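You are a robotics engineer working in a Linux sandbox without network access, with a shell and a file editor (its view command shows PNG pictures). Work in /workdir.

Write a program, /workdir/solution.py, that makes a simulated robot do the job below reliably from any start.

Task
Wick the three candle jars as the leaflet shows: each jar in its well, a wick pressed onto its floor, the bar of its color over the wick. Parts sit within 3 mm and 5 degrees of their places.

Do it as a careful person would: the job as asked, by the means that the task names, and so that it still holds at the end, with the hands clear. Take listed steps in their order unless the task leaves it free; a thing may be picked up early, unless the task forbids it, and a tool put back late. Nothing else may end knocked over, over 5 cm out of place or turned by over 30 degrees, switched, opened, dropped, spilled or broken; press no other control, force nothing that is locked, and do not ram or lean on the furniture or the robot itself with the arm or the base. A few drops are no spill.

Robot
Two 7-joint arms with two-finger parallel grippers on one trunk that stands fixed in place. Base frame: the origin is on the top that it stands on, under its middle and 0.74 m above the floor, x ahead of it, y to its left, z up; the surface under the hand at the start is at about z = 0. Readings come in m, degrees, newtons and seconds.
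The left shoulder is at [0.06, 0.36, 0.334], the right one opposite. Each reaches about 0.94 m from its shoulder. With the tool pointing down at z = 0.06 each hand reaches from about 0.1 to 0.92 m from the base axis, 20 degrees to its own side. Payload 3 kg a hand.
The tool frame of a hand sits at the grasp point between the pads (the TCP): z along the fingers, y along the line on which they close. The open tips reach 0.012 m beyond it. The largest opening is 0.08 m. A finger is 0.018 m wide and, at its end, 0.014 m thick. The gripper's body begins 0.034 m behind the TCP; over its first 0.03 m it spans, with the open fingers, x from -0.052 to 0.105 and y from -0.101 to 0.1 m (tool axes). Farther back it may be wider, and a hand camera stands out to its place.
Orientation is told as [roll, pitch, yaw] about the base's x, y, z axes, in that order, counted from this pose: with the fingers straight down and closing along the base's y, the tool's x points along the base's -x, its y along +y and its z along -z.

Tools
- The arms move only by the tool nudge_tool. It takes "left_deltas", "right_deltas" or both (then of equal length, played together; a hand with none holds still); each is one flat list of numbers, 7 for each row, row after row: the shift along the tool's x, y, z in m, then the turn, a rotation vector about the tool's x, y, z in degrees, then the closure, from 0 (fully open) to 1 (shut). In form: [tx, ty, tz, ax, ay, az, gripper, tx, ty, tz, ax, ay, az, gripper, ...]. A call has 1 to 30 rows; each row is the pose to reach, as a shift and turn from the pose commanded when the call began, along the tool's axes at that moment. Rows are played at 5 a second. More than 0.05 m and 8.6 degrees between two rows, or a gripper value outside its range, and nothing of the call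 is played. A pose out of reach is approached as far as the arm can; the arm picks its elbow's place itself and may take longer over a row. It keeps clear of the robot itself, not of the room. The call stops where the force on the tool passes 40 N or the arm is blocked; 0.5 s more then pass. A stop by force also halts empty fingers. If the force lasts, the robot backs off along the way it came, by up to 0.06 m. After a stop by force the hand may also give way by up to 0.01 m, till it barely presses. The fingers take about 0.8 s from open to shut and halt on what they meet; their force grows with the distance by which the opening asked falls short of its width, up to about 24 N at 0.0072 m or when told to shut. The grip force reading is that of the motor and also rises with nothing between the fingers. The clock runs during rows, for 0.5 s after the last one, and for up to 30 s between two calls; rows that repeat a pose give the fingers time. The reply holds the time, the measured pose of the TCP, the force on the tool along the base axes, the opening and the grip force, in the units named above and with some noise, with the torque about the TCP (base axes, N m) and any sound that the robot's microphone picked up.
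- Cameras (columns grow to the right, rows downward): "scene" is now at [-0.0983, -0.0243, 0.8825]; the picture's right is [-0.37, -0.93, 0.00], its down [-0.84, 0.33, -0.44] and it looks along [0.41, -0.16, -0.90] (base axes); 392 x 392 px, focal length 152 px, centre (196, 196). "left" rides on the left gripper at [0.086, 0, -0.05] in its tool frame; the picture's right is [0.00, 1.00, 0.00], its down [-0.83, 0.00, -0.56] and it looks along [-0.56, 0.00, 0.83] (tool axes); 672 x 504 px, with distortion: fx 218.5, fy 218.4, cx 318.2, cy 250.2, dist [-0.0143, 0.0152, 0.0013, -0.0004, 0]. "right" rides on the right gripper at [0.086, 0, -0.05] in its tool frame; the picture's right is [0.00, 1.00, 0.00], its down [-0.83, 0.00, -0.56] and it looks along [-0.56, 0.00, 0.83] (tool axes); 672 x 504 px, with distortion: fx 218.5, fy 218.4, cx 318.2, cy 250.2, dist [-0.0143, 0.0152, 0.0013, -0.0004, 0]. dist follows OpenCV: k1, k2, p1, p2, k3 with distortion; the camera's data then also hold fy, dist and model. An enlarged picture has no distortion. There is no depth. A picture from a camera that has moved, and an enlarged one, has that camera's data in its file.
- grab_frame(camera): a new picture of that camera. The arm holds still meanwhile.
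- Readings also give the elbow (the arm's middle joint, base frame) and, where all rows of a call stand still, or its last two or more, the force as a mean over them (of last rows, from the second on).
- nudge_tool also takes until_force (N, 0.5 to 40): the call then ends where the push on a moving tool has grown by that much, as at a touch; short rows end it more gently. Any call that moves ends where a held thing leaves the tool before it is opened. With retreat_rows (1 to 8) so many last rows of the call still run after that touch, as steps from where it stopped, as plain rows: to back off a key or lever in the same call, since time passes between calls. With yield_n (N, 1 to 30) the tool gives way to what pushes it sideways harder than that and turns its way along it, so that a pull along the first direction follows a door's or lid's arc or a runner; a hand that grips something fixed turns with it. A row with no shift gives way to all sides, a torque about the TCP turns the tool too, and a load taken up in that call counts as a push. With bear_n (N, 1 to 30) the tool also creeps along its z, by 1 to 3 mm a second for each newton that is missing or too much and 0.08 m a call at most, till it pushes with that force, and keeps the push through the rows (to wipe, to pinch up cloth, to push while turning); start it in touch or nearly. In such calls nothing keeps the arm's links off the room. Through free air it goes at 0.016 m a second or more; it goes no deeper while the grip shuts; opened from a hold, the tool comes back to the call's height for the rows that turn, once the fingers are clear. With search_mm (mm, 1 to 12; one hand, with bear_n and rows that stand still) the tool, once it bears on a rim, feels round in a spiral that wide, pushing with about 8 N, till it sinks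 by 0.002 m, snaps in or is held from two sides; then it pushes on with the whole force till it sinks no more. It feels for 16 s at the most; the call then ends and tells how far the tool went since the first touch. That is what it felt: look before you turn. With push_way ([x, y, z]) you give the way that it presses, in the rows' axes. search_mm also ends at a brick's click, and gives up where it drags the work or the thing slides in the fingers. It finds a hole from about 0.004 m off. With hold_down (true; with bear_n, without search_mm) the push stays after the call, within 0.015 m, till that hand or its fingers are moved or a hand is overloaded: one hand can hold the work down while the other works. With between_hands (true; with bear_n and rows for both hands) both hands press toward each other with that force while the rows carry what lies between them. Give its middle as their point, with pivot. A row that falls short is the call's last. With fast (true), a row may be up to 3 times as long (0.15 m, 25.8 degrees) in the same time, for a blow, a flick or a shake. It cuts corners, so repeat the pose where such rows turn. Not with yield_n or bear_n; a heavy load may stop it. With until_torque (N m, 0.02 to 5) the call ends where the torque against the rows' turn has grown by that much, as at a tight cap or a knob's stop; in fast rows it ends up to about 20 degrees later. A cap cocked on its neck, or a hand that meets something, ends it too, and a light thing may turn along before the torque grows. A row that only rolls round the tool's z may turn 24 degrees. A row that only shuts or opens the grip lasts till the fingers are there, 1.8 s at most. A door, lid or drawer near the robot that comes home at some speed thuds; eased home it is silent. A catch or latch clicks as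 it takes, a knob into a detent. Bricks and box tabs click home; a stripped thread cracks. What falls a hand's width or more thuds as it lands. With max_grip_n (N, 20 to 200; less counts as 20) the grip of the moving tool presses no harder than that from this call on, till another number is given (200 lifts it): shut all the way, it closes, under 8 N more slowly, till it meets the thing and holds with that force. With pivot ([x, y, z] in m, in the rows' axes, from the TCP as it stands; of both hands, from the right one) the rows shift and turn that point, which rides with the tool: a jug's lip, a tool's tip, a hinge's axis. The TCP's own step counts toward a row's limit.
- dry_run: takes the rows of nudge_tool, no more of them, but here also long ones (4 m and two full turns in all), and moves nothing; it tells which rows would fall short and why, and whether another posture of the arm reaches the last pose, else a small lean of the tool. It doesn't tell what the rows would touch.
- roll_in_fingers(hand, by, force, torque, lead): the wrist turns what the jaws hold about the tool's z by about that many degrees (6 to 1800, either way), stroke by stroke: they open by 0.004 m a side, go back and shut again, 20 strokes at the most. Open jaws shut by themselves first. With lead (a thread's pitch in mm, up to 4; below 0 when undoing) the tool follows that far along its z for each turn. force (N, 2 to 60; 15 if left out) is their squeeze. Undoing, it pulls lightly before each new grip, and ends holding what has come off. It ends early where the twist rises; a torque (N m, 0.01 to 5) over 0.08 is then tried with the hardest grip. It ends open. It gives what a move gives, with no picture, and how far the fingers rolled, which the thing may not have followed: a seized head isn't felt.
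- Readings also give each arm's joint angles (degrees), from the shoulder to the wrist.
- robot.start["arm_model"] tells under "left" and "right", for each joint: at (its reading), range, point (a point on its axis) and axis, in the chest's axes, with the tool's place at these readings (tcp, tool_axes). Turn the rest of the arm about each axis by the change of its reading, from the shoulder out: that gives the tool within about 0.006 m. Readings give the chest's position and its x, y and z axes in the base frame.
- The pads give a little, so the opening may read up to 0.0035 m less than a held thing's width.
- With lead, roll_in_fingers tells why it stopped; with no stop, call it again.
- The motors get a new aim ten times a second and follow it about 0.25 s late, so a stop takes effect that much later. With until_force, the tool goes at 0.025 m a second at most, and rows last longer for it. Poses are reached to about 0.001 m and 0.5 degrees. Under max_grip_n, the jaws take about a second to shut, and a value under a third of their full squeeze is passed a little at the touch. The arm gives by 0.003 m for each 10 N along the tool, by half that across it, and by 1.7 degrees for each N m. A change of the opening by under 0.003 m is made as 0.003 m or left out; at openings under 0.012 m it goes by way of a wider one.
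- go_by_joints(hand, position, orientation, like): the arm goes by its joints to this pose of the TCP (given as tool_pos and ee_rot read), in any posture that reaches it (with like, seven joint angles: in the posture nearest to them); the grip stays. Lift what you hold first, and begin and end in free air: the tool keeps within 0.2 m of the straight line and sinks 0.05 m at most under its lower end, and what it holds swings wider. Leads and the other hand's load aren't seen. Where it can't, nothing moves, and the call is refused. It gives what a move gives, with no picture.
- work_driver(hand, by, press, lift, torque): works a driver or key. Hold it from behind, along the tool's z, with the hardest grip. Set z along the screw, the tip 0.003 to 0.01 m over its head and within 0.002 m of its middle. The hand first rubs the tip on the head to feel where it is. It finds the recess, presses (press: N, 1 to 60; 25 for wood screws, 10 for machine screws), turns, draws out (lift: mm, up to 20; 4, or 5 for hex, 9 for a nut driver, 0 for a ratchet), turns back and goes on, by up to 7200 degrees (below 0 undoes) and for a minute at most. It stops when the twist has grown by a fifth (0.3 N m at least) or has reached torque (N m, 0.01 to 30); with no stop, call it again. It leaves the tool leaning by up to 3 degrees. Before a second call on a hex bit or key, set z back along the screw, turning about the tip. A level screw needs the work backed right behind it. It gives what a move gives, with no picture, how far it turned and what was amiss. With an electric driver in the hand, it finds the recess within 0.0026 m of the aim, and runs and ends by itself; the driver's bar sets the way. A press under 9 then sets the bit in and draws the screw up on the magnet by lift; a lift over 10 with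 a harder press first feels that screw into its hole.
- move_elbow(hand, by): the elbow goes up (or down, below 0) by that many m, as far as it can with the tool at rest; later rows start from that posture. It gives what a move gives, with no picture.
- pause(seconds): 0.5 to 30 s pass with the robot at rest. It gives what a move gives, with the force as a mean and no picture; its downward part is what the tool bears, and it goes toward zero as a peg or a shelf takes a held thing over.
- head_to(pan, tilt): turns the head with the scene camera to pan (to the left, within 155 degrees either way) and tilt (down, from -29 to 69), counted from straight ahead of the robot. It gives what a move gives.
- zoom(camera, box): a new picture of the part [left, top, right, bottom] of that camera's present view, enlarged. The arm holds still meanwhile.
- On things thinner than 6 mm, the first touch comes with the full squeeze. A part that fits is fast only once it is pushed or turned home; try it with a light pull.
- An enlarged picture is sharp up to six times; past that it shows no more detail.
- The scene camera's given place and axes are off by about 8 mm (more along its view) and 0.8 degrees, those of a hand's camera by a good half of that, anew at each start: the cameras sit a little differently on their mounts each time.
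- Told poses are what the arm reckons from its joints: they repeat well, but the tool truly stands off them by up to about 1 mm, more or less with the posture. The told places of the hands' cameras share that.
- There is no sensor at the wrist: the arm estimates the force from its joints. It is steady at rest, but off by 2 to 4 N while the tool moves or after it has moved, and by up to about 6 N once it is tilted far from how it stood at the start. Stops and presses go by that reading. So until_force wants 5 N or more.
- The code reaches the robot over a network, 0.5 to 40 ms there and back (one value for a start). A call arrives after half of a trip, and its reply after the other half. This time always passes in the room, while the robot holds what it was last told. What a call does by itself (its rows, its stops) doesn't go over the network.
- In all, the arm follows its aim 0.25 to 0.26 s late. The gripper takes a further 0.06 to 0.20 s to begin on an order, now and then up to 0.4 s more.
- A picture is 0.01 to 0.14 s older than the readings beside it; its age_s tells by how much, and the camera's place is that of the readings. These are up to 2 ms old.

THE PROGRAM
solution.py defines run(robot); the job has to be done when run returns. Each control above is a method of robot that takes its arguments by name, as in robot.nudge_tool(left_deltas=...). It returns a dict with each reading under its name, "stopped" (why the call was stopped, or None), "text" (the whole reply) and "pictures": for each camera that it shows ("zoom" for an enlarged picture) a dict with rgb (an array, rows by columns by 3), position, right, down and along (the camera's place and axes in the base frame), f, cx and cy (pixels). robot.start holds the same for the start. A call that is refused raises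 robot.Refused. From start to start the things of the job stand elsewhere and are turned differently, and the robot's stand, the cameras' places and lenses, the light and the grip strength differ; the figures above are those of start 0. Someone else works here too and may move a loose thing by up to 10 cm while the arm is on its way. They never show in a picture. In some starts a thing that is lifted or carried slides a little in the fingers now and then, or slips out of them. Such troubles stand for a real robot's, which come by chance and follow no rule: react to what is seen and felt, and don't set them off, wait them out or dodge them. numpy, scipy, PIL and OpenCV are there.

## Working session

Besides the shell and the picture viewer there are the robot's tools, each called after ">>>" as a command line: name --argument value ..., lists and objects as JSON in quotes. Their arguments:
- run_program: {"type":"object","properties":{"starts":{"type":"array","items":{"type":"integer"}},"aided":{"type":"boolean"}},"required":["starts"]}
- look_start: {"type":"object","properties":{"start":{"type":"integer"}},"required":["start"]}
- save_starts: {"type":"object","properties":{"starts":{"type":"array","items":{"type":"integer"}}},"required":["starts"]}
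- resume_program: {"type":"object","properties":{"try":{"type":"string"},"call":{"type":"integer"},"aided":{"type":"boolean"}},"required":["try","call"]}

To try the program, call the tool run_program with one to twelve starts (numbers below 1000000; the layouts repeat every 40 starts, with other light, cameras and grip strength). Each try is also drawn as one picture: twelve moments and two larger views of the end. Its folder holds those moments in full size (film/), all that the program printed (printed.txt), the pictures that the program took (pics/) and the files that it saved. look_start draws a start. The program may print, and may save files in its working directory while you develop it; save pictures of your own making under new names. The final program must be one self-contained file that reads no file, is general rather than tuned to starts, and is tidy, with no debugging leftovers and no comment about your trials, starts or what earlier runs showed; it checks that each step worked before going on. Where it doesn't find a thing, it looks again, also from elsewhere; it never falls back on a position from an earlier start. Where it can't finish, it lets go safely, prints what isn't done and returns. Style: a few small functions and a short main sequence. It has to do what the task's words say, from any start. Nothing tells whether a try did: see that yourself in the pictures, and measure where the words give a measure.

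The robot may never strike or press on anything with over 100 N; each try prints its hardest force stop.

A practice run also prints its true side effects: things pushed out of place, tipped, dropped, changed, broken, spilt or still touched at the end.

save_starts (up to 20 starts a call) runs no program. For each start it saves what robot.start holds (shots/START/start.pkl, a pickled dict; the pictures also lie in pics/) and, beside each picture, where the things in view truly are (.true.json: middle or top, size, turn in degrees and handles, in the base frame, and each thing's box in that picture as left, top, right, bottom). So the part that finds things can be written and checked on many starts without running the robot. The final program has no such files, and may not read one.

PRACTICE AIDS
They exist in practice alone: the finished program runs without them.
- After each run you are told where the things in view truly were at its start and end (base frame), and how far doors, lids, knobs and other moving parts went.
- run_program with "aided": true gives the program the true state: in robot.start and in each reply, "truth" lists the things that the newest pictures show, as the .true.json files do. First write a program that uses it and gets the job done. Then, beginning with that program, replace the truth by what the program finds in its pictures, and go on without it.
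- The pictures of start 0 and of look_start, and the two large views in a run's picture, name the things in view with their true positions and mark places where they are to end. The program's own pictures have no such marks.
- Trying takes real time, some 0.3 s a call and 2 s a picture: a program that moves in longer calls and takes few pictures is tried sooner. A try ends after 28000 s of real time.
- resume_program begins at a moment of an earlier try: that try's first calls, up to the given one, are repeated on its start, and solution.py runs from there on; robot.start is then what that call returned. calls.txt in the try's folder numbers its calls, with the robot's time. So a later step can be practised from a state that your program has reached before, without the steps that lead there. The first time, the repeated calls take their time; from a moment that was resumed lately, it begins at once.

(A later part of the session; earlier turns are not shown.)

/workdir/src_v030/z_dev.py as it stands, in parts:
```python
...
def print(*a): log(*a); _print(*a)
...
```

```bash
cd /workdir && sed -n 1,470p solution.py
```

```text
"""Wick three candle jars: the jars into their wells, a wick into each, then the bars.

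A pose is [x, y, z, yaw, tilt] in metres and degrees; the tilt is about the pose's own y.
The hand's frame sits at the TCP, with z up the fingers and y along the closing line. The hand
works tilted, so that the arm reaches in close to its shoulder, the camera looks straight down
and a wick's end passes beside the palm.
"""
import contextlib
import copy
import itertools

import cv2
import numpy as np
from scipy import ndimage
from scipy.optimize import least_squares
from scipy.spatial.transform import Rotation

# Colour: jar radius, jar height, place of its well along the tray.
JARS = {"green": (0.0255, 0.058, -0.005),
        "orange": (0.0225, 0.046, -0.095),
        "blue": (0.0285, 0.070, 0.092)}
TRAY_TOP, WELL_FLOOR, JAR_FLOOR, JAR_WALL = 0.024, 0.010, 0.007, 0.0034
TABLE, AHEAD = ((-0.2, 0.95), (-0.85, 0.85)), ((0.1, 0.7), (-0.5, 0.5))
SCREWS = np.array([[x, y, 0.025] for x in (-0.034, 0.034) for y in (-0.135, 0.135)])
WICK_LENGTH, BAR_HEIGHT, BAR_FEET = 0.092, 0.015, 0.007
SOCKETS = [[0, y, 0.006] for y in (-0.055, 0, 0.055)]
FULLY_OPEN = 0.08
TILTS, AROUND = (30, 39, 48), range(0, 360, 15)
# Between which tilts the hand may put a part down on the table.
SWING = {"jar": (-35, 60), "wick": (-48, 72), "bar": (-24, 48)}
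ENOUGH_ROOM = 0.003
# Where the hand looks for things: distance from its shoulder, bearing toward the other arm.
LOOKOUTS = [(0.26, 75), (0.3, 20), (0.48, -10), (0.28, -40), (0.58, 10), (0.42, 70), (0.2, 110)]


class Trouble(Exception):
    """A step did not work out."""


class NoRoom(Trouble):
    """The hand has no clear way to where it is wanted."""


# ---------------------------------------------------------------- geometry

def frame(pose):
    """The 4 x 4 matrix of a pose, or those of a list of poses."""
    pose = np.asarray(pose, float)
    matrix = np.tile(np.eye(4), pose.shape[:-1] + (1, 1))
    turns = Rotation.from_euler("ZY", pose[..., 3:].reshape(-1, 2), degrees=True)
    matrix[..., :3, :3] = turns.as_matrix().reshape(pose.shape[:-1] + (3, 3))
    matrix[..., :3, 3] = pose[..., :3]
    return matrix


def pose_of(matrix):
    """The pose nearest to a matrix, or those of a list of matrices."""
    yaw = np.arctan2(-matrix[..., 0, 1], matrix[..., 1, 1])
    tilt = np.arctan2(-matrix[..., 2, 0], matrix[..., 2, 2])
    return np.concatenate([matrix[..., :3, 3], np.degrees(np.stack([yaw, tilt], -1))], -1)


def unit(vectors):
    return vectors / np.linalg.norm(vectors, axis=-1, keepdims=True)


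def rigid(shift, turn):
    matrix = np.eye(4)
    matrix[:3, :3], matrix[:3, 3] = turn.as_matrix(), shift
    return matrix


def apply(matrix, points):
    return np.asarray(points) @ matrix[..., :3, :3].swapaxes(-1, -2) + matrix[..., None, :3, 3]


def raised(pose, by):
    return pose + np.array([0, 0, by, 0, 0])


def shifted(pose, ahead, aside=0.0):
    """A pose moved on the level, along and across its yaw."""
    cos, sin = np.cos(np.radians(pose[3])), np.sin(np.radians(pose[3]))
    return pose + np.array([ahead * cos - aside * sin, ahead * sin + aside * cos, 0, 0, 0])


def wrap(angle, period=360):
    return (angle + period / 2) % period - period / 2


def grid(*axes):
    return np.array(list(itertools.product(*axes)), float)


def box_faces(x, y, z, step=0.008):
    """Points on the faces of a box with these spans."""
    points = grid(*[np.linspace(low, high, 2 + int((high - low) / step)) for low, high in (x, y, z)])
    return points[np.isin(points[:, 0], x) | np.isin(points[:, 1], y) | np.isin(points[:, 2], z)]


def apart(a, b):
    return np.hypot(a[0] - b[0], a[1] - b[1])


# ---------------------------------------------------------------- shapes

def ring(radius, low, high, count=36, centre=(0, 0), hole=False):
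    """Outline of a cylinder, as rows of [x, y, low z, high z, normal x, normal y]."""
    angle = np.linspace(0, 2 * np.pi, count, endpoint=False)
    normal = np.column_stack([np.cos(angle), np.sin(angle)])
    return np.column_stack([centre + radius * normal, np.full(count, low), np.full(count, high),
                            -normal if hole else normal])


def block(width, length, low, high, count=14, arch=0.0):
    """Outline of a block that is long in y; `arch` is the gap under its long sides."""
    along = np.linspace(-0.38 if arch else -0.47, 0.38 if arch else 0.47, count) * length
    across = np.linspace(-0.4, 0.4, max(5, count // 3)) * width
    return np.array([[s * width / 2, y, low + arch, high, s, 0] for s in (-1, 1) for y in along]
                    + [[x, s * length / 2, low, high, 0, s] for s in (-1, 1) for x in across])


class Shape:
    """What a thing looks like: its colour, its outline, and the flanks of a cylinder."""

    def __init__(self, colour, outline, flank_radius=0.0, flank_heights=()):
        self.colour, self.outline = colour, outline
        self.flank_radius, self.flank_heights = flank_radius, np.array(flank_heights)
        self.height = outline[:, 3].max()
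        self.corners = grid(*[(column.min(), column.max()) for column in
                              (outline[:, 0], outline[:, 1], outline[:, 2:4])])
        self.surface = box_faces(*self.corners[[0, -1]].T)

    def box(self, pose, margin):
        """The corners of the box around the shape at a pose."""
        return apply(frame(pose), self.corners + margin * np.sign(self.corners - self.corners.mean(0)))

    def resting(self, tilts):
        """The height of the shape's foot while it touches the table at these tilts."""
        tilts, x, z = np.radians(tilts)[..., None], np.tile(self.outline[:, 0], 2), self.outline[:, 2:4].T.ravel()
        return (x * np.sin(tilts) - z * np.cos(tilts)).max(-1)

    def silhouette(self, eyes):
        """Points on the silhouette and their outward normals, for each place of the eye."""
        xy, normal = self.outline[:, :2], self.outline[:, 4:]
        facing = ((eyes[:, None, :2] - xy) * normal).sum(-1) > 0
        z = np.where(facing, self.outline[:, 2], self.outline[:, 3])
        side, view = np.where(eyes[:, 2:] < z, -1, 1)[..., None], unit(eyes - [0, 0, self.height / 2])
        points = [np.dstack([xy * side, z])]
        normals = [unit(np.dstack([normal * side * abs(view[:, None, 2:]), -view[:, :2] @ normal.T]))]
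        distance = np.hypot(eyes[:, 0], eyes[:, 1])
        swing = np.arccos(np.minimum(1, self.flank_radius / np.maximum(distance, 1e-6)))
        for sign in (-1, 1):
            angle = np.arctan2(eyes[:, 1], eyes[:, 0]) + sign * swing
            out = np.column_stack([np.cos(angle), np.sin(angle), 0 * angle])[:, None]
            points.append(out * self.flank_radius + self.flank_heights[:, None] * [0, 0, 1])
            normals.append(out + 0 * points[-1])
        return np.hstack(points), np.hstack(normals)


def jar_shapes(colour):
    """A jar as a patch of colour, in detail, and as it shows in any stance."""
    radius, height, _ = JARS[colour]
    outside, flanks = ring(radius, 0.0005, height - 0.001, 48), np.linspace(0.15, 0.85, 5) * height
    inside = [ring(radius - wall, z, z, count) for wall, z, count in
              ((JAR_WALL, JAR_FLOOR, 24), (JAR_WALL, height - 0.001, 48), (0, height - 0.001, 24))]
    detail = Shape("any", np.vstack([outside, *inside]), radius, flanks)
    return Shape(colour, outside, radius, flanks), detail, detail


def bar_shapes(colour, length):
    """A bar as a patch of colour, in detail, and as it shows in any stance."""
    outside, top = block(0.02, length, 0, BAR_HEIGHT, arch=BAR_FEET), block(0.02, length, BAR_HEIGHT, BAR_HEIGHT)
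    hole, hole_below = (ring(0.00225, z, z, 20, hole=True) for z in (BAR_HEIGHT, BAR_FEET))
    feet = [[x, y * length / 2, 0, BAR_HEIGHT, np.sign(x), 0]
            for x in (-0.01, 0.01) for y in (-0.96, -0.92, -0.88, 0.88, 0.92, 0.96)]
    return Shape(colour, outside), *(Shape("any", np.vstack([outside, feet, hole, more])) for more in (top, hole_below))


def leaflet_shape():
    """The foot and the slanted sides of the leaflet, which leans back along its x."""
    foot = [[0, y, 0, 0, -1, 0] for y in np.linspace(-0.2, 0.2, 24)]
    sides = [[0.572 * z, s * 0.21, z, z, 0, s] for s in (-1, 1) for z in np.linspace(0.03, 0.25, 10)]
    return Shape("card", np.array(foot + sides))


TRAY = Shape("wood", block(0.088, 0.29, 0, TRAY_TOP, 30))
SCREW = Shape("wood", ring(0.0035, 0, 0, 16, hole=True))
WELLS = Shape("any", np.vstack([ring(radius + 0.0024, TRAY_TOP, TRAY_TOP, centre=(0, y), hole=True)
                                for radius, _, y in JARS.values()]))
HOLDER = [Shape(colour, block(0.05, 0.17, 0, 0.014, 20)) for colour in ("brown", "any", "any")]
WICK = (Shape("cream", ring(0.0015, 0.001, 0.091, 8), 0.0015, np.linspace(0.005, 0.087, 24)),
        Shape("pale", np.vstack([ring(0.0101, 0.0005, 0.001, 36), ring(0.0018, 0.088, 0.0905, 16)]),
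              0.0015, np.linspace(0.012, 0.05, 8)),
        Shape("any", ring(0.01, 0, 0.001, 24), 0.0015, np.linspace(0.012, 0.09, 12)))
LEAFLET = leaflet_shape()


# ---------------------------------------------------------------- seeing

def colour_map(rgb, colour):
    """How strongly each pixel shows a colour; a step of 1 is a clear edge."""
    total = rgb.sum(-1) + 0.1
    r, g, b = np.moveaxis(rgb, -1, 0) / total
    if colour == "any":
        return np.dstack([3 * np.log(total), 12 * (r - b), 12 * (g - b)])
    if colour == "pale":
        return 3 * np.log(total) - 8 * np.ptp(rgb, axis=-1) / total
    if colour == "cream":
        glare = 1.5 * np.maximum(total - 1.8, 0)
        shares = [50 * (r - b) + glare, 25 * (0.13 - r + b), 100 * (r - g + 0.02), 5 * (total - 1)]
        cream = np.clip(np.min([cv2.GaussianBlur(share, (0, 0), 0.8) for share in shares], 0), 0, 1.5)
        return ndimage.grey_opening(cream, 3) - ndimage.grey_opening(cream, 21)
    if colour == "card":
        return ndimage.grey_closing(3 * np.log(total) + 8 * np.clip(r - b, 0, 0.06), 15)
    strength = {"orange": 12 * (r - g), "blue": 8 * (b - r), "green": 12 * (g - np.maximum(r, b)),
                "brown": 20 * np.minimum(r - g, 0.1), "wood": 12 * np.minimum(g - b, 0.15)}
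    return np.maximum(strength[colour], 0)


class Picture:
    """An undistorted, white-balanced picture with the place of its camera."""

    def __init__(self, data, white=255.0, correction=np.eye(4)):
        self.rgb = (data["rgb"] / white).astype(np.float32)
        self.f, self.centre = data["f"], np.array([data["cx"], data["cy"]])
        self.told = np.eye(4)
        self.told[:3] = np.column_stack([data[k] for k in ("right", "down", "along", "position")])
        self.eye = self.told @ correction
        self.maps = {}

    def pixels(self, points, eye=None):
        eye = self.eye if eye is None else eye
        seen = (points - eye[:3, 3]) @ eye[:3, :3]
        return self.centre + self.f * seen[..., :2] / np.maximum(seen[..., 2:], 1e-3)

    def sample(self, image, points):
        """The image's values at a 2-d array of points; NaN out of view."""
        where = np.clip(self.pixels(points) - 0.5, -9, 9999).astype(np.float32)
        return cv2.remap(image, where, None, cv2.INTER_LINEAR, borderValue=(np.nan,) * 4)

    def grey(self, around):
        """The colour of the table top about a place, for the white balance."""
        spots = grid(*[np.linspace(-0.15, 0.15, 31)] * 2, [0]) + [*around[:2], 0]
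        return np.nanmedian(self.sample(self.rgb, spots[None])[0], axis=0) * 255 * 2

    def without(self, points):
        """The picture with all greyed out that lies within the hull of these points."""
        rest, hull = copy.copy(self), cv2.convexHull(np.clip(self.pixels(points), -9999, 9999).astype(np.int32))
        rest.rgb, rest.maps = cv2.fillConvexPoly(self.rgb.copy(), hull, (0.5, 0.5, 0.5)), {}
        return rest

    def map(self, colour, blur):
        blur = round(float(np.clip(blur, 0.5, 12)), 1)
        if (colour, blur) not in self.maps:
            self.maps[colour, blur] = cv2.GaussianBlur(colour_map(self.rgb, colour), (0, 0), blur)
        return self.maps[colour, blur]

    def score(self, shape, poses, width, within=np.eye(4), limit=np.tanh):
        """How much of the shape's silhouette shows as an edge, for each pose (up to 1)."""
        frames = within @ frame(poses)
        eyes = apply(np.linalg.inv(frames), self.eye[None, :3, 3])[:, 0]
        points, normals = shape.silhouette(eyes)
        pixel = np.median(np.linalg.norm(eyes, axis=1)) / self.f
        width = max(width, pixel)
        image = self.map(shape.colour, 0.6 * width / pixel)
        step = (self.sample(image, apply(frames, points - min(width, shape.flank_radius or 1) * normals))
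                - self.sample(image, apply(frames, points + width * normals)))
        if step.ndim == 3:
            step = np.linalg.norm(step, axis=2)
        return np.nan_to_num(limit(step)).mean(1)

    def fit(self, shape, pose, reach, finest=0.0005, within=np.eye(4)):
        """The best pose within about `reach` (one for each coordinate) of a guess, and its score."""
        pose, step = np.array(pose, float), np.array(reach, float) / 2
        moves = grid(*[(0, -1, 1, -2, 2) if r else (0,) for r in reach])
        for _ in range(14):
            poses = pose + moves * step
            best = self.score(shape, poses, max(step[:2].max(), finest), within, np.arcsinh).argmax()
            pose = poses[best]
            if abs(moves[best]).max() < 2 or step[:2].max() > 0.002:
                step = step / 2
            if step[:2].max() < finest / 8:
                break
        return pose, self.score(shape, [pose], max(finest, 0.0012), within)[0]

    def fit_held(self, shape, within, height):
        """How far a thing that is held at a height has slid from the frame that it last had, and the score."""
        def span(limit, step):
            return np.arange(-limit, limit + step / 2, step)

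        def about_foot(moves):
            return moves + height * (np.array([0, 0, 1, 0, 0]) - np.pad(frame(moves)[:, :3, 2], ((0, 0), (0, 2))))

        def ranked(moves, width):
            scores = np.hstack([self.score(shape, about_foot(part), width, within, np.arcsinh)
                                for part in np.array_split(moves, 1 + len(moves) // 1000)])
            scores -= abs(moves) @ [15, 15, 15, 0, 0.02]
            return moves[np.argsort(-scores)], scores.max()

        wide = grid(span(0.009, 0.001), span(0.0005, 0.001), span(0.0105, 0.0015) - 0.0045, [0], span(15, 1.5))
        fine = grid(span(0.0008, 0.0002), span(0.0008, 0.0004), span(0.001, 0.0005), [0], span(1, 0.5))
        stayed, as_before = ranked(fine, 0.0003)
        slid, anew = ranked(np.vstack(ranked(wide, 0.0006)[0][:6, None] + fine), 0.0003)
        slide = about_foot((slid if anew > 1.1 * as_before else stayed)[:1])
        return slide[0], self.score(shape, slide, 0.0008, within)[0]

    def spots(self, shape, size, area=TABLE):
        """The places on the table where the shape's colour stands out most."""
        cell = size / 4
        ground = np.stack(np.meshgrid(np.arange(*area[0], cell), np.arange(*area[1], cell),
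                                      [shape.height * 0.8], indexing="ij"), -1)[:, :, 0]
        top = self.sample(self.map(shape.colour, 1), ground)
        top = np.minimum(np.nan_to_num(top), 3)
        blob = cv2.GaussianBlur(top, (0, 0), 1.5) - 0.7 * cv2.GaussianBlur(top, (0, 0), 6)
        peaks = (blob == ndimage.maximum_filter(blob, 5)) & (blob > 0.2)
        return ground[peaks][np.argsort(-blob[peaks])[:12]]

    def search(self, shape, size, turns, area=TABLE):
        """The best match of a shape anywhere on the table, and its score."""
        offsets = np.arange(-4, 5) * size / 5
        near = grid(offsets, offsets, [0], turns, [0])
        rough = []
        for x, y, _ in self.spots(shape, size, area):
            scores = self.score(shape, near + [x, y, 0, 0, 0], size / 5)
            rough.append((scores.max(), near[scores.argmax()] + [x, y, 0, 0, 0]))
        reach = [size / 4, size / 4, 0, 8 * (len(turns) > 1), 0]
        fits = [self.fit(shape, pose, reach, 0.001) for _, pose in sorted(rough, key=lambda r: -r[0])[:3]]
        return max(fits, key=lambda fit: fit[1], default=(None, 0))

    def leaflet(self):
        """The leaflet's pose; it faces the robot, so its x points away from it."""
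        best = []
        for yaw in range(-76, 77, 4):
            poses = grid(np.arange(0.25, 0.7, 0.01), np.arange(-0.3, 0.3, 0.01), [0], [yaw], [0])
            scores = self.score(LEAFLET, poses, 0.007)
            best.append((scores.max(), poses[scores.argmax()]))
        fits = [self.fit(LEAFLET, pose, [0.01, 0.01, 0, 3, 0], 0.003)
                for _, pose in sorted(best, key=lambda b: -b[0])[:5]]
        return max(fits, key=lambda fit: fit[1])


def fit_tumbled(pictures, shapes, places, highest):
    """The best match of a thing in any stance, with its middle near one of these places, and its score."""
    def scores(poses, width, shapes, limit):
        return np.mean([picture.score(shape, poses, width, limit=limit) for picture in pictures for shape in shapes], 0)

    if not len(pictures) * len(places):
        return None, 0
    random, half, kept = np.random.default_rng(0), shapes[0].height / 2, 0
    middles = np.hstack([random.choice(places, 8000), random.uniform(-180, 180, (8000, 2))])
    for width in np.geomspace(0.007, 0.0006, 24):
        noise, axes = width * random.normal(size=(len(middles), 7)), frame(middles)[:, :3, 2]
        noise[:, 3] *= 3 ** random.uniform(0, 2, len(middles))
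        noise[:, 4] += random.choice([0] * 9 + [90, 180, 270], len(middles)) / 1500
        noise[:kept] = 0
        middles += noise[:, :5] * [0.6, 0.6, 0.6, 700, 1500]
        middles[:, :3] += 2 * noise[:, 5:6] * unit(middles[:, :3] - pictures[0].eye[:3, 3]) + noise[:, 6:] * axes
        down = np.pad(half * frame(middles)[:, :3, 2], ((0, 0), (0, 2)))
        poses, lowest = pose_of(frame(middles - down)), shapes[-1].resting(middles[:, 4])
        poses[:, 2] = np.clip(poses[:, 2], lowest, lowest + highest)
        best = np.argsort(-scores(poses, width, shapes[:1 + (width < 0.004)], np.arcsinh))[:50]
        middles, kept = np.tile((poses + down)[best], (20, 1)), len(best)
    return poses[best[0]], scores(poses[best[:1]], 0.0012, shapes, np.tanh)[0]


def cream_places(pictures, around):
    """The places near a spot where the pictures agree best on the colour of a wick."""
    cells = grid(*[np.arange(-0.13, 0.13, 0.002)] * 2, np.arange(0.004, 0.11, 0.003)) + [*around[:2], 0]
    shown = [picture.sample(picture.map("cream", 2), cells.reshape(130, -1, 3)) for picture in pictures]
    return cells[np.argsort(-np.tanh(np.nan_to_num(shown)).sum(0).ravel())[:5000]]


def mouth_up(pictures, jar, pose):
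    """A lying jar's pose, or the one turned end over end: whichever has its mouth where the pictures show one."""
    def evidence(pose):
        eyes = apply(np.linalg.inv(frame(pose)), [picture.eye[:3, 3] for picture in pictures])
        shown = [picture.score(mouth, [pose], 0.0008)[0] - 0.6 for picture in pictures]
        return np.maximum(unit(eyes - [0, 0, jar.height])[:, 2], 0) @ shown

    mouth = Shape("any", ring(jar.flank_radius - JAR_WALL, jar.height - 0.001, jar.height - 0.001))
    return max(pose, pose_of(frame(pose) @ frame([0, 0, jar.height, 180, 180])), key=evidence)


# ---------------------------------------------------------------- keeping clear

PALM = np.vstack([box_faces((-0.021, 0.021), (-0.102, 0.102), (0.034, 0.06)),
                  box_faces((-0.03, 0.03), (-0.102, 0.102), (0.06, 0.11), 0.016),
                  box_faces((0.02, 0.053), (-0.018, 0.018), (0.038, 0.078)),
                  box_faces((-0.11, -0.04), (-0.018, 0.018), (0.04, 0.078), 0.012),
                  box_faces((-0.045, 0.045), (-0.09, 0.09), (0.1, 0.145), 0.03),
                  box_faces((-0.048, 0.048), (-0.048, 0.048), (0.145, 0.29), 0.03)])


def hand_points(opening):
    finger = np.vstack([box_faces((-0.009, 0.009), (0, 0.014), (-0.012, 0.008)),
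                        box_faces((-0.011, 0.011), (0.004, 0.026), (0.008, 0.034))])
    return np.vstack([PALM, *[(finger + [0, opening / 2, 0]) * [1, side, 1] for side in (-1, 1)]])


# An obstacle: its pose, its half width and half length, the radius around these, its height.
ROBOT = [([0, 0, 0, 0, 0], 0, 0, 0.054, 0.05),
         ([-0.02, 0, 0, 0, 0], 0.09, 0.03, 0, 0.115),
         ([0.015, 0, 0, 0, -8], 0, 0, 0.03, 1),
         *[([0.01, y, 0, 0, 0], 0.09, 0.08, 0.02, 0.025) for y in (-0.36, 0.36)],
         *[([0.02, y, 0, 0, 0], 0.04, 0, 0.075, 0.15) for y in (-0.36, 0.36)],
         *[([0.06, y, 0, 0, 0], 0, 0, 0.075, 0.45) for y in (-0.36, 0.36)]]

# How a way may leave the plain one: its rise, its bulge to one side, the skew of that, the lag of its turn.
DETOURS = np.vstack([grid([0, 0.008], [0, 0.04, -0.04, 0.08, -0.08, 0.12, -0.12], [0, -0.8, 0.8], [0]),
                     grid([0.025, 0.05, 0.075, 0.1, 0.13, 0.17, 0.22, 0.3], [0, 0.07, -0.07], [0], [0, 0.6, -0.6])])
DETOURS = DETOURS[(DETOURS[:, 1] != 0) | (DETOURS[:, 2] == 0)]


def clearance(points, obstacles):
    """For each set of points, its least distance from the obstacles (0.1 at the most)."""
    least = np.full(len(points), 0.1)
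    for pose, half_x, half_y, radius, top in obstacles:
        x, y, z = np.moveaxis(apply(np.linalg.inv(frame(pose)), points), -1, 0)
        x, y = abs(x) - half_x, abs(y) - half_y
        aside = np.where((x > 0) & (y > 0), np.hypot(x, y), np.maximum(x, y))
        least = np.minimum(least, np.maximum(aside - radius, abs(z - top / 2) - top / 2).min(1))
    return least


def line(start, end, stride=0.03):
    """Evenly spaced poses after `start`, up to `end`."""
    step = end - start
    step[3] = wrap(step[3])
    count = 1 + int(max(np.linalg.norm(step[:3]) / stride, np.linalg.norm(step[3:]) / 7))
    return start + step * np.linspace(0, 1, count + 1)[1:, None]


# ---------------------------------------------------------------- the robot

class Camera:
    """Takes enlarged pictures, which are free of distortion."""

    def __init__(self, robot, name):
        self.robot, self.name = robot, name
        self.lens = Picture(robot.start["pictures"][name])
        self.white, self.correction = None, np.eye(4)

    def shoot(self, points=None, eye=None):
        """A picture that frames the points, or the whole view."""
        size = self.lens.rgb.shape[1::-1]
        box = np.array([(0, 0), size])
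        if points is not None:
            pixels = np.clip(self.lens.pixels(points, eye @ self.correction), 8, np.subtract(size, 8))
            box = np.array([pixels.min(0) - 8, pixels.max(0) + 8])
        data = self.robot.zoom(camera=self.name, box=box.astype(int).ravel().tolist())["pictures"]["zoom"]
        if self.white is None:
            self.white = Picture(data).grey([0.3, 0])
        return Picture(data, self.white, self.correction)


class Arm:
    """The moves of one arm, its fingers and its camera."""

    def __init__(self, robot, side):
        self.robot, self.side, self.sign = robot, side, 1 if side == "left" else -1
        self.shoulder = np.array([0.06, 0.36 * self.sign, 0.334])
        self.opening = FULLY_OPEN
        self.read(robot.start)
        self.aim = self.at
        self.camera = Camera(robot, side)
        self.mount = np.linalg.inv(self.at) @ self.camera.lens.told

    def read(self, reply):
        turn = Rotation.from_euler("xyz", reply[self.side + "_ee_rot"], degrees=True)
```

```bash
cd /workdir && sed -n 1,330p src/d_task.py
```

```text
# ---------------------------------------------------------------- the things

class Grasp:
    """A way to hold a part: the hand's turns and tilts on it, the TCP's height, and the part's width there.

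    All these count from a frame in which the part has the pose `stance`; `lead` keeps the pads on a low part.
    """

    def __init__(self, turns, tilts, height, width, spare=0.016, lead=0.0, places=(0,), stance=(0, 0, 0, 0, 0)):
        self.height, self.width, self.opening, self.stance = height, width, min(width + spare, FULLY_OPEN), stance
        hands = [[shifted([0, along, height, turn, tilt], lead * np.sin(np.radians(tilt))) for turn in turns]
                 for tilt, along in grid(tilts, places)]
        self.frames = np.linalg.inv(frame(stance)) @ frame(hands)

    def poses(self, at):
        """The hand's poses on a part, by variant and by turn; under the table where it would have to roll."""
        hands = frame(at) @ self.frames
        tips_clear = abs(hands[..., 2, :3]) @ [0.009, 0, 0.012] + 0.0022
        hands[..., 2, 3] += np.clip(tips_clear - hands[..., 2, 3], 0, 0.006)
        return np.where(abs(hands[..., 2, 1:2]) < 0.15, pose_of(hands), [0, 0, -1, 0, 0])

    def hold(self, hand, is_round):
        """The part's frame in the hand once the pads have squared it; `hand` is their frame on it before that."""
        hand = pose_of(frame(self.stance) @ hand)
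        if is_round:
            hand = pose_of(frame([0, 0, 0, -hand[3], 0]) @ frame(hand))
        hold = np.linalg.inv(frame([*hand[:3], 90 * round(hand[3] / 90), hand[4]]))
        hold[1, 3] = 0
        return hold @ frame(self.stance)


class Thing:
    """A loose thing. A part has a seat in the tray, which it enters from `entry` above."""

    def __init__(self, kind, colour, shapes, footprint, grasps=(), seat=0.0, entry=0.0):
        self.kind, self.colour, self.name = kind, colour, f"{colour} {kind}"
        self.patch, self.shape, self.tumbled = shapes
        self.footprint, self.grasps, self.seat, self.entry = footprint, grasps, seat, entry
        self.is_round = footprint[0] == 0
        self.pose, self.tries = None, 0
        self.done, self.astray, self.out_of_socket = False, False, False

    def corners(self, margin):
        return self.shape.box(self.pose, margin)

    def measure(self, picture, guess, doubt, finest=0.0003):
        """The pose near a guess that a picture shows, and its score."""
        shape = self.tumbled if self.out_of_socket else self.patch if abs(guess[4]) > 45 else self.shape
        return picture.fit(shape, guess, [doubt, doubt, 0, 0 if self.is_round else 3, 0], finest)

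    def confirm(self, picture, guess, outline, needed):
        """Take a rough match as the thing's pose if its finer edges agree."""
        if outline > 0.35:
            pose, detail = self.measure(picture, guess, 0.003, 0.0005)
            if (outline + detail) / 2 > (needed if self.is_round or pose[4] else 0.71):
                pose[3] -= 0 if self.pose is None else 180 * round((pose[3] - self.pose[3]) / 180)
                self.pose = pose
                return True
        return False

    def stays(self, picture):
        """Whether a picture shows the thing about where it was."""
        reach = [0.006, 0.006, 0, 0 if self.is_round else 5, 0]
        return (self.pose is not None and not self.astray
                and self.confirm(picture, *picture.fit(self.patch, self.pose, reach), 0.5))

    def turns_up(self, picture):
        """Whether a picture shows the thing anywhere on the table; one that is astray, in any stance."""
        size, turns = 2 * max(self.footprint[::2]), (0,) if self.is_round else range(0, 180, 12)
        if self.astray:
            pose, score = fit_tumbled([picture], (self.patch, self.tumbled), picture.spots(self.patch, size)[:4], 0.03)
            self.pose = pose if score > 0.5 else self.pose
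            return score > 0.5
        standing = self.pose is None or self.pose[2] < 0.005
        return standing and self.confirm(picture, *picture.search(self.patch, size, turns), 0.6)


# The first grasp of each part sets it in the tray. The others right a toppled part, or move a hemmed-in one.

def jar_grasps(radius, height):
    return [*(Grasp(AROUND, tilts, height - 0.01, 2 * radius)
              for tilts in ((21, *TILTS), (-52, -42, -20, 0, 67, 77), (-75, -60, 90))),
            Grasp(AROUND, (105, 120, 135), 0.01, 2 * radius)]


def wick_grasps():
    return [Grasp(AROUND, TILTS, WICK_LENGTH - 0.01, 0.003),
            *(Grasp(AROUND, tilts, 0.065, 0.003, lead=0.008)
              for tilts in ((-48, -39, 62, 72), (-95, -60, 82, 95, 110, 125)))]


def bar_grasps(length):
    grasps = [Grasp((0, 180), tilts, height, length, 0.012, lead) for tilts, height, lead in
              ((TILTS, 0.018, 0.008), ((-43, 66), 0.013, 0.012), ((-133, 156), -0.003, 0.008))]
    tilts, askew = (-15, 0, 15, *TILTS), [side + skew for side in (90, 270) for skew in (-30, -15, 15, 30)]
    for stance, height, width, reach in (((0, 0, 0, 0, 0), 0.018, 0.02, 0.018),
                                         ((0, 0, BAR_HEIGHT, 0, 180), 0.014, 0.02, 0.018),
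                                         ((-0.011, 0, 0.01, 0, 90), 0.018, 0.008, 0.008),
                                         ((0.011, 0, 0.01, 0, -90), 0.018, 0.008, 0.008)):
        grasps += [Grasp((0, 180), tilts, height, length, 0.012, 0.008, stance=stance),
                   Grasp((90, 270), tilts, height, width, 0.016, 0.008, (0, -reach, reach), stance),
                   Grasp(askew, tilts, height, width, 0.028, 0.008, (0, -reach, reach), stance)]
    return grasps


def make_parts(colour):
    """The jar, wick and bar that belong together."""
    radius, height, _ = JARS[colour]
    length, wick_foot, bar_foot = 2 * radius + 0.013, WELL_FLOOR + JAR_FLOOR, WELL_FLOOR + height - BAR_FEET
    return (Thing("jar", colour, jar_shapes(colour), (0, 0, radius),
                  jar_grasps(radius, height), WELL_FLOOR, TRAY_TOP - WELL_FLOOR),
            Thing("wick", colour, WICK, (0, 0, 0.005), wick_grasps(), wick_foot, height - JAR_FLOOR),
            Thing("bar", colour, bar_shapes(colour, length), (0.01, length / 2, 0),
                  bar_grasps(length), bar_foot, wick_foot + WICK_LENGTH - bar_foot))


class Bench:
    """The working arm, and what is known of the table."""

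    def __init__(self, robot):
        self.robot, self.arm, self.tray, self.leaflet = robot, None, None, None
        self.jars, self.wicks, bars = zip(*map(make_parts, JARS))
        self.bars = tuple(sorted(bars, key=lambda bar: bar.seat))
        self.parts = self.jars + self.wicks + self.bars
        self.holder = Thing("holder", "wick", HOLDER, (0.025, 0.085, 0))
        self.sightings, self.grips_tried = [], []
        self.held, self.grasp, self.hold, self.taken_from = None, None, None, None
        self.least_room = ENOUGH_ROOM

    def holds(self):
        """Whether the fingers stand as wide as the part that they took."""
        return bool(self.held) and -min(0.004, self.grasp.width / 2) < self.arm.width - self.grasp.width < 0.002

    def home(self, part):
        return shifted(raised(self.tray, part.seat), 0, JARS[part.colour][2])

    def filled(self):
        """The bench as it will be once the jars and wicks are set."""
        later = copy.copy(self)
        later.parts = [*map(copy.copy, self.jars + self.wicks), *self.bars]
        for part in later.parts[:-len(self.bars)]:
            part.pose, part.done = self.home(part), True
        return later

    def obstacles(self, without=()):
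        things = [thing for thing in [self.holder, *self.parts] if thing not in [*without, self.held]]
        found = [(thing.pose, *thing.footprint, thing.shape.height) for thing in things if thing.pose is not None]
        unseen = [(np.zeros(5), 1, 1, 0, 0.1)] if len(found) < len(things) else []
        leaflet = [(shifted(self.leaflet, foot) + [0, 0, -0.005, 0, lean], 0.012, 0.208, 0.005, length)
                   for foot, lean, length in ((0.012, 30, 0.31), (0.18, -9, 0.272))]
        return [*ROBOT, *leaflet, (self.tray, 0.044, 0.145, 0, TRAY_TOP), *found, *unseen]

    def merit(self, poses, opening, without=()):
        """The clearance at each pose, a little less where the arm is strained."""
        flat = poses.reshape(-1, 5)
        room = self.arm.room(flat, hand_points(opening), self.obstacles(without))
        return (np.minimum(room, 0.014) * self.arm.ease(flat)).reshape(poses.shape[:-1])

    def travel(self, goals, above=0.0):
        """Go `above` the first of these poses that a way leads to, and tell which it was."""
        points = hand_points(self.arm.opening)
        if self.held:
            points = np.vstack([points, apply(self.hold, self.held.shape.surface)])
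        for goal in goals[:14]:
            way = self.arm.route(raised(goal, above), points, self.obstacles(), goal)
            if way is not None:
                if not self.arm.follow(way):
                    if self.held:
                        self.held.pose = pose_of(self.arm.at @ self.hold)
                    raise Trouble(f"the arm was held up on its way ({self.arm.stopped})")
                return goal
        raise NoRoom("the arm finds no clear way")

    def overlook(self, spot, height, turn=0):
        """Bring the hand's camera over a spot, with the hand turned from its bearing by about `turn`."""
        facing = np.array([*spot[:2], height, self.arm.polar(spot)[1] + turn, 0])
        choices = grid([0, 0.03, 0.07, 0.12], [0, -20, 20, -45, 45, -80, 80], TILTS[:2])
        poses = np.array([shifted(facing + [0, 0, up, aside, tilt], 0.04 + height / 3) for up, aside, tilt in choices])
        clear = self.arm.room(poses, hand_points(self.arm.opening), self.obstacles()) > 0.025
        self.travel(poses[clear][np.argsort(np.abs(choices[clear]) @ [600, 1, 3])])


# ---------------------------------------------------------------- finding

def head_finds(robot, name, search, needed):
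    """Look with the head's camera, and again from other angles, till a search finds its thing."""
    camera = Camera(robot, "scene")
    for pan in (None, 0, -30, 30):
        if pan is not None:
            robot.head_to(pan=pan, tilt=60)
        pose, score = search(camera.shoot(grid(*AHEAD, [0]), camera.shoot().told))
        if score > needed:
            return pose
    raise Trouble(f"the {name} is not to be seen")


def choose_arm(bench):
    """Find tray and leaflet; take the arm on the tray's side and park the other, out of the head's view."""
    robot = bench.robot
    bench.tray = head_finds(robot, "tray", lambda picture: picture.search(TRAY, 0.08, range(0, 180, 6), AHEAD), 0.35)
    side, other = ("left", "right") if bench.tray[1] > 0 else ("right", "left")
    bench.arm, idle = Arm(robot, side), Arm(robot, other)
    idle.go(np.r_[idle.pose[:2], 0.45, idle.pose[3:]])
    idle.go(np.array([0.33, 0.2 * idle.sign, 0.55, 0, 0]))
    bench.leaflet = head_finds(robot, "leaflet", Picture.leaflet, 0.3)
    idle.go(np.array([0.25, 0.31 * idle.sign, 0.66, 0, 0]))


def screws_shown(picture, tray):
    """Each screw that a picture shows near its place on the tray: its index, that place, and where it shows."""
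    for index, screw in enumerate(apply(frame(tray), SCREWS)):
        pose, score = picture.fit(SCREW, [*screw, 0, 0], [0.003, 0.003, 0, 0, 0], 0.0003)
        if score > 0.45:
            yield index, screw, pose[:3]


def sight_screws(bench, along, height, turn, doubt):
    """Look at the tray, whose place is known within `doubt`, and note where its screws show."""
    bench.overlook(shifted(bench.tray, 0, along), height, turn)
    picture = bench.arm.look(TRAY.box(bench.tray, doubt))
    tray, _ = picture.fit(TRAY, bench.tray, [doubt, doubt, doubt / 2, 150 * doubt, 0], 0.001)
    bench.sightings += [(picture, index, picture.pixels(shown)) for index, _, shown in screws_shown(picture, tray)]


def tray_shift(bench):
    """How far the tray seems to have moved, since the arm reckons its place differently in each posture."""
    picture = bench.arm.look(TRAY.box(bench.tray, 0.004))
    shifts = [shown - screw for _, screw, shown in screws_shown(picture, bench.tray)]
    if len(shifts) < 2:
        shifts.append(np.zeros(3))
    return np.r_[np.median(shifts, 0), 0, 0]


def calibrate(bench):
    """Work out how the hand's camera truly sits and where the tray is, from the sightings of its screws."""
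    def unpack(values):
        return rigid(values[:3], Rotation.from_rotvec(values[3:6])), np.r_[values[6:8], 0, values[8], 0]

    def misses(values):
        correction, tray = unpack(values)
        screws = apply(frame(tray), SCREWS)
        return np.hstack([picture.pixels(screws[index], picture.told @ correction) - pixel
                          for picture, index, pixel in bench.sightings] + [values[:3] * 60, values[3:6] * 40])

    rough = least_squares(misses, np.r_[np.zeros(6), bench.tray[[0, 1, 3]]], x_scale="jac")
    result = least_squares(misses, rough.x, x_scale="jac", loss="soft_l1")
    if len(bench.sightings) < 7 or np.median(abs(result.fun)) > 1.5:
        raise Trouble("the tray's screws could not be measured")
    bench.arm.camera.correction, tray = unpack(result.x)
    bench.leaflet[:2] += tray[:2] - bench.tray[:2]
    bench.tray = tray


def orient_tray(bench):
    """Turn the tray's pose so that the wells lie in the order of their sizes."""
    bench.overlook(bench.tray, 0.12)
    picture = bench.arm.look(TRAY.box(bench.tray, 0))
    fits = [picture.fit(WELLS, bench.tray + [0, 0, 0, turn, 0], [0.001, 0.001, 0, 0, 0]) for turn in (0, 180)]
    bench.tray[3] = max(fits, key=lambda fit: fit[1])[0][3]


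def learn_table(bench):
    """Calibrate the hand's camera on the tray, and find all the parts."""
    for along, turn in ((0, -60), (0, 60), (-0.1, 0), (0.1, 0), (0.05, -30), (-0.05, 30), (0.05, 80), (-0.05, -80)):
        if len(bench.sightings) < 13:
            with contextlib.suppress(NoRoom):
                sight_screws(bench, along, 0.19, turn, 0.04)
    calibrate(bench)
    find(bench, bench.parts)
    for along in (-0.09, 0.09):
        sight_screws(bench, along, 0.08, 0, 0.004)
    calibrate(bench)
    orient_tray(bench)


def track_wicks(bench, picture):
    """List the wicks that show in their sockets, and those that have been found elsewhere."""
    seen = [wick for wick in bench.wicks if wick.out_of_socket]
    for wick, socket in zip(bench.wicks, apply(frame(bench.holder.pose), SOCKETS)):
        if not wick.done and not wick.out_of_socket:
            wick.pose = np.r_[socket, 0, 0]
            pose, score = wick.measure(picture, wick.pose, 0.003, 0.0005)
            if score > 0.4:
                wick.pose = pose
                seen.append(wick)
    return seen


def survey(bench):
    """Take a wide picture, bring the loose things up to date with it, and list those it shows."""
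    picture, things = bench.arm.look(), [bench.holder, *bench.jars, *bench.bars]
    seen = [thing for thing in things if thing.done or thing.stays(picture)]
    rest = picture.without(apply(frame(bench.leaflet), LEAFLET.outline[:, :3]))
    for thing in sorted(things, key=lambda thing: thing.astray - (thing in seen)):
        if thing not in seen and thing.turns_up(rest):
            seen.append(thing)
        if thing.pose is not None:
            rest = rest.without(thing.corners(0.002))
    return seen + ([] if bench.holder.pose is None else track_wicks(bench, picture))


def find(bench, parts):
    """Look over the table from one place after another, till each of these parts was seen."""
    arm, missing = bench.arm, set(parts)
    tour = arm.unpolar([[distance, -arm.sign * bearing, 0, 0, 0] for distance, bearing in LOOKOUTS])
    for spot in [part.pose for part in parts if part.pose is not None][:1] + list(tour):
        with contextlib.suppress(Trouble):
            bench.overlook(spot, 0.22)
            missing -= {part for part in survey(bench) if not part.astray or examine(bench, part, part.pose)}
        if not missing:
            return
    raise Trouble("not found: " + ", ".join(part.name for part in missing))


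def views(bench, middle, reach):
    """Pictures from up to three sides of what lies within reach of a point."""
    facing, pictures = np.r_[middle, bench.arm.polar(np.r_[middle, 0, 0])[1], 0], []
    bench.arm.opening = FULLY_OPEN
    for ahead, aside in ((0, -0.14), (0.09, 0), (0, 0.14), (-0.08, 0), (-0.12, 0.12), (-0.12, -0.12)):
        if len(pictures) < 3:
            with contextlib.suppress(Trouble):
                bench.overlook(shifted(facing, ahead, aside), 0.14)
                pictures.append(bench.arm.look(grid((-reach, reach), (-reach, reach), (0, 0.07)) + [*middle[:2], 0]))
    return pictures


def examine(bench, part, near):
    """See how a part that is astray stands, leans or lies near a pose; tell whether it is there."""
```

```bash
cd /workdir && python3 - <<'E'
import cv2,numpy as np,glob
fs=sorted(glob.glob('runs/034_start1037/pics/*_zoom.png'))
ims=[]
for f in fs:
    im=cv2.imread(f); print(f,im.shape); k=min(380/im.shape[1],380/im.shape[0]); im=cv2.resize(im,None,fx=k,fy=k,interpolation=cv2.INTER_AREA)
    im=np.pad(im,((0,381-im.shape[0]),(0,381-im.shape[1]),(0,0))); cv2.putText(im,f.split('/')[-1],(5,20),0,.6,(0,0,255),2); ims.append(im)
cv2.imwrite('v.png',np.vstack([np.hstack(ims[0::2]),np.hstack(ims[1::2])]))
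E
```

```text
runs/034_start1037/pics/001_zoom.png (392, 392, 3)
runs/034_start1037/pics/002_zoom.png (392, 392, 3)
runs/034_start1037/pics/006_zoom.png (392, 392, 3)
runs/034_start1037/pics/007_zoom.png (392, 392, 3)
runs/034_start1037/pics/009_zoom.png (392, 392, 3)
runs/034_start1037/pics/010_zoom.png (392, 392, 3)
runs/034_start1037/pics/013_zoom.png (392, 392, 3)
runs/034_start1037/pics/014_zoom.png (392, 392, 3)
runs/034_start1037/pics/016_zoom.png (392, 392, 3)
runs/034_start1037/pics/017_zoom.png (392, 392, 3)
```

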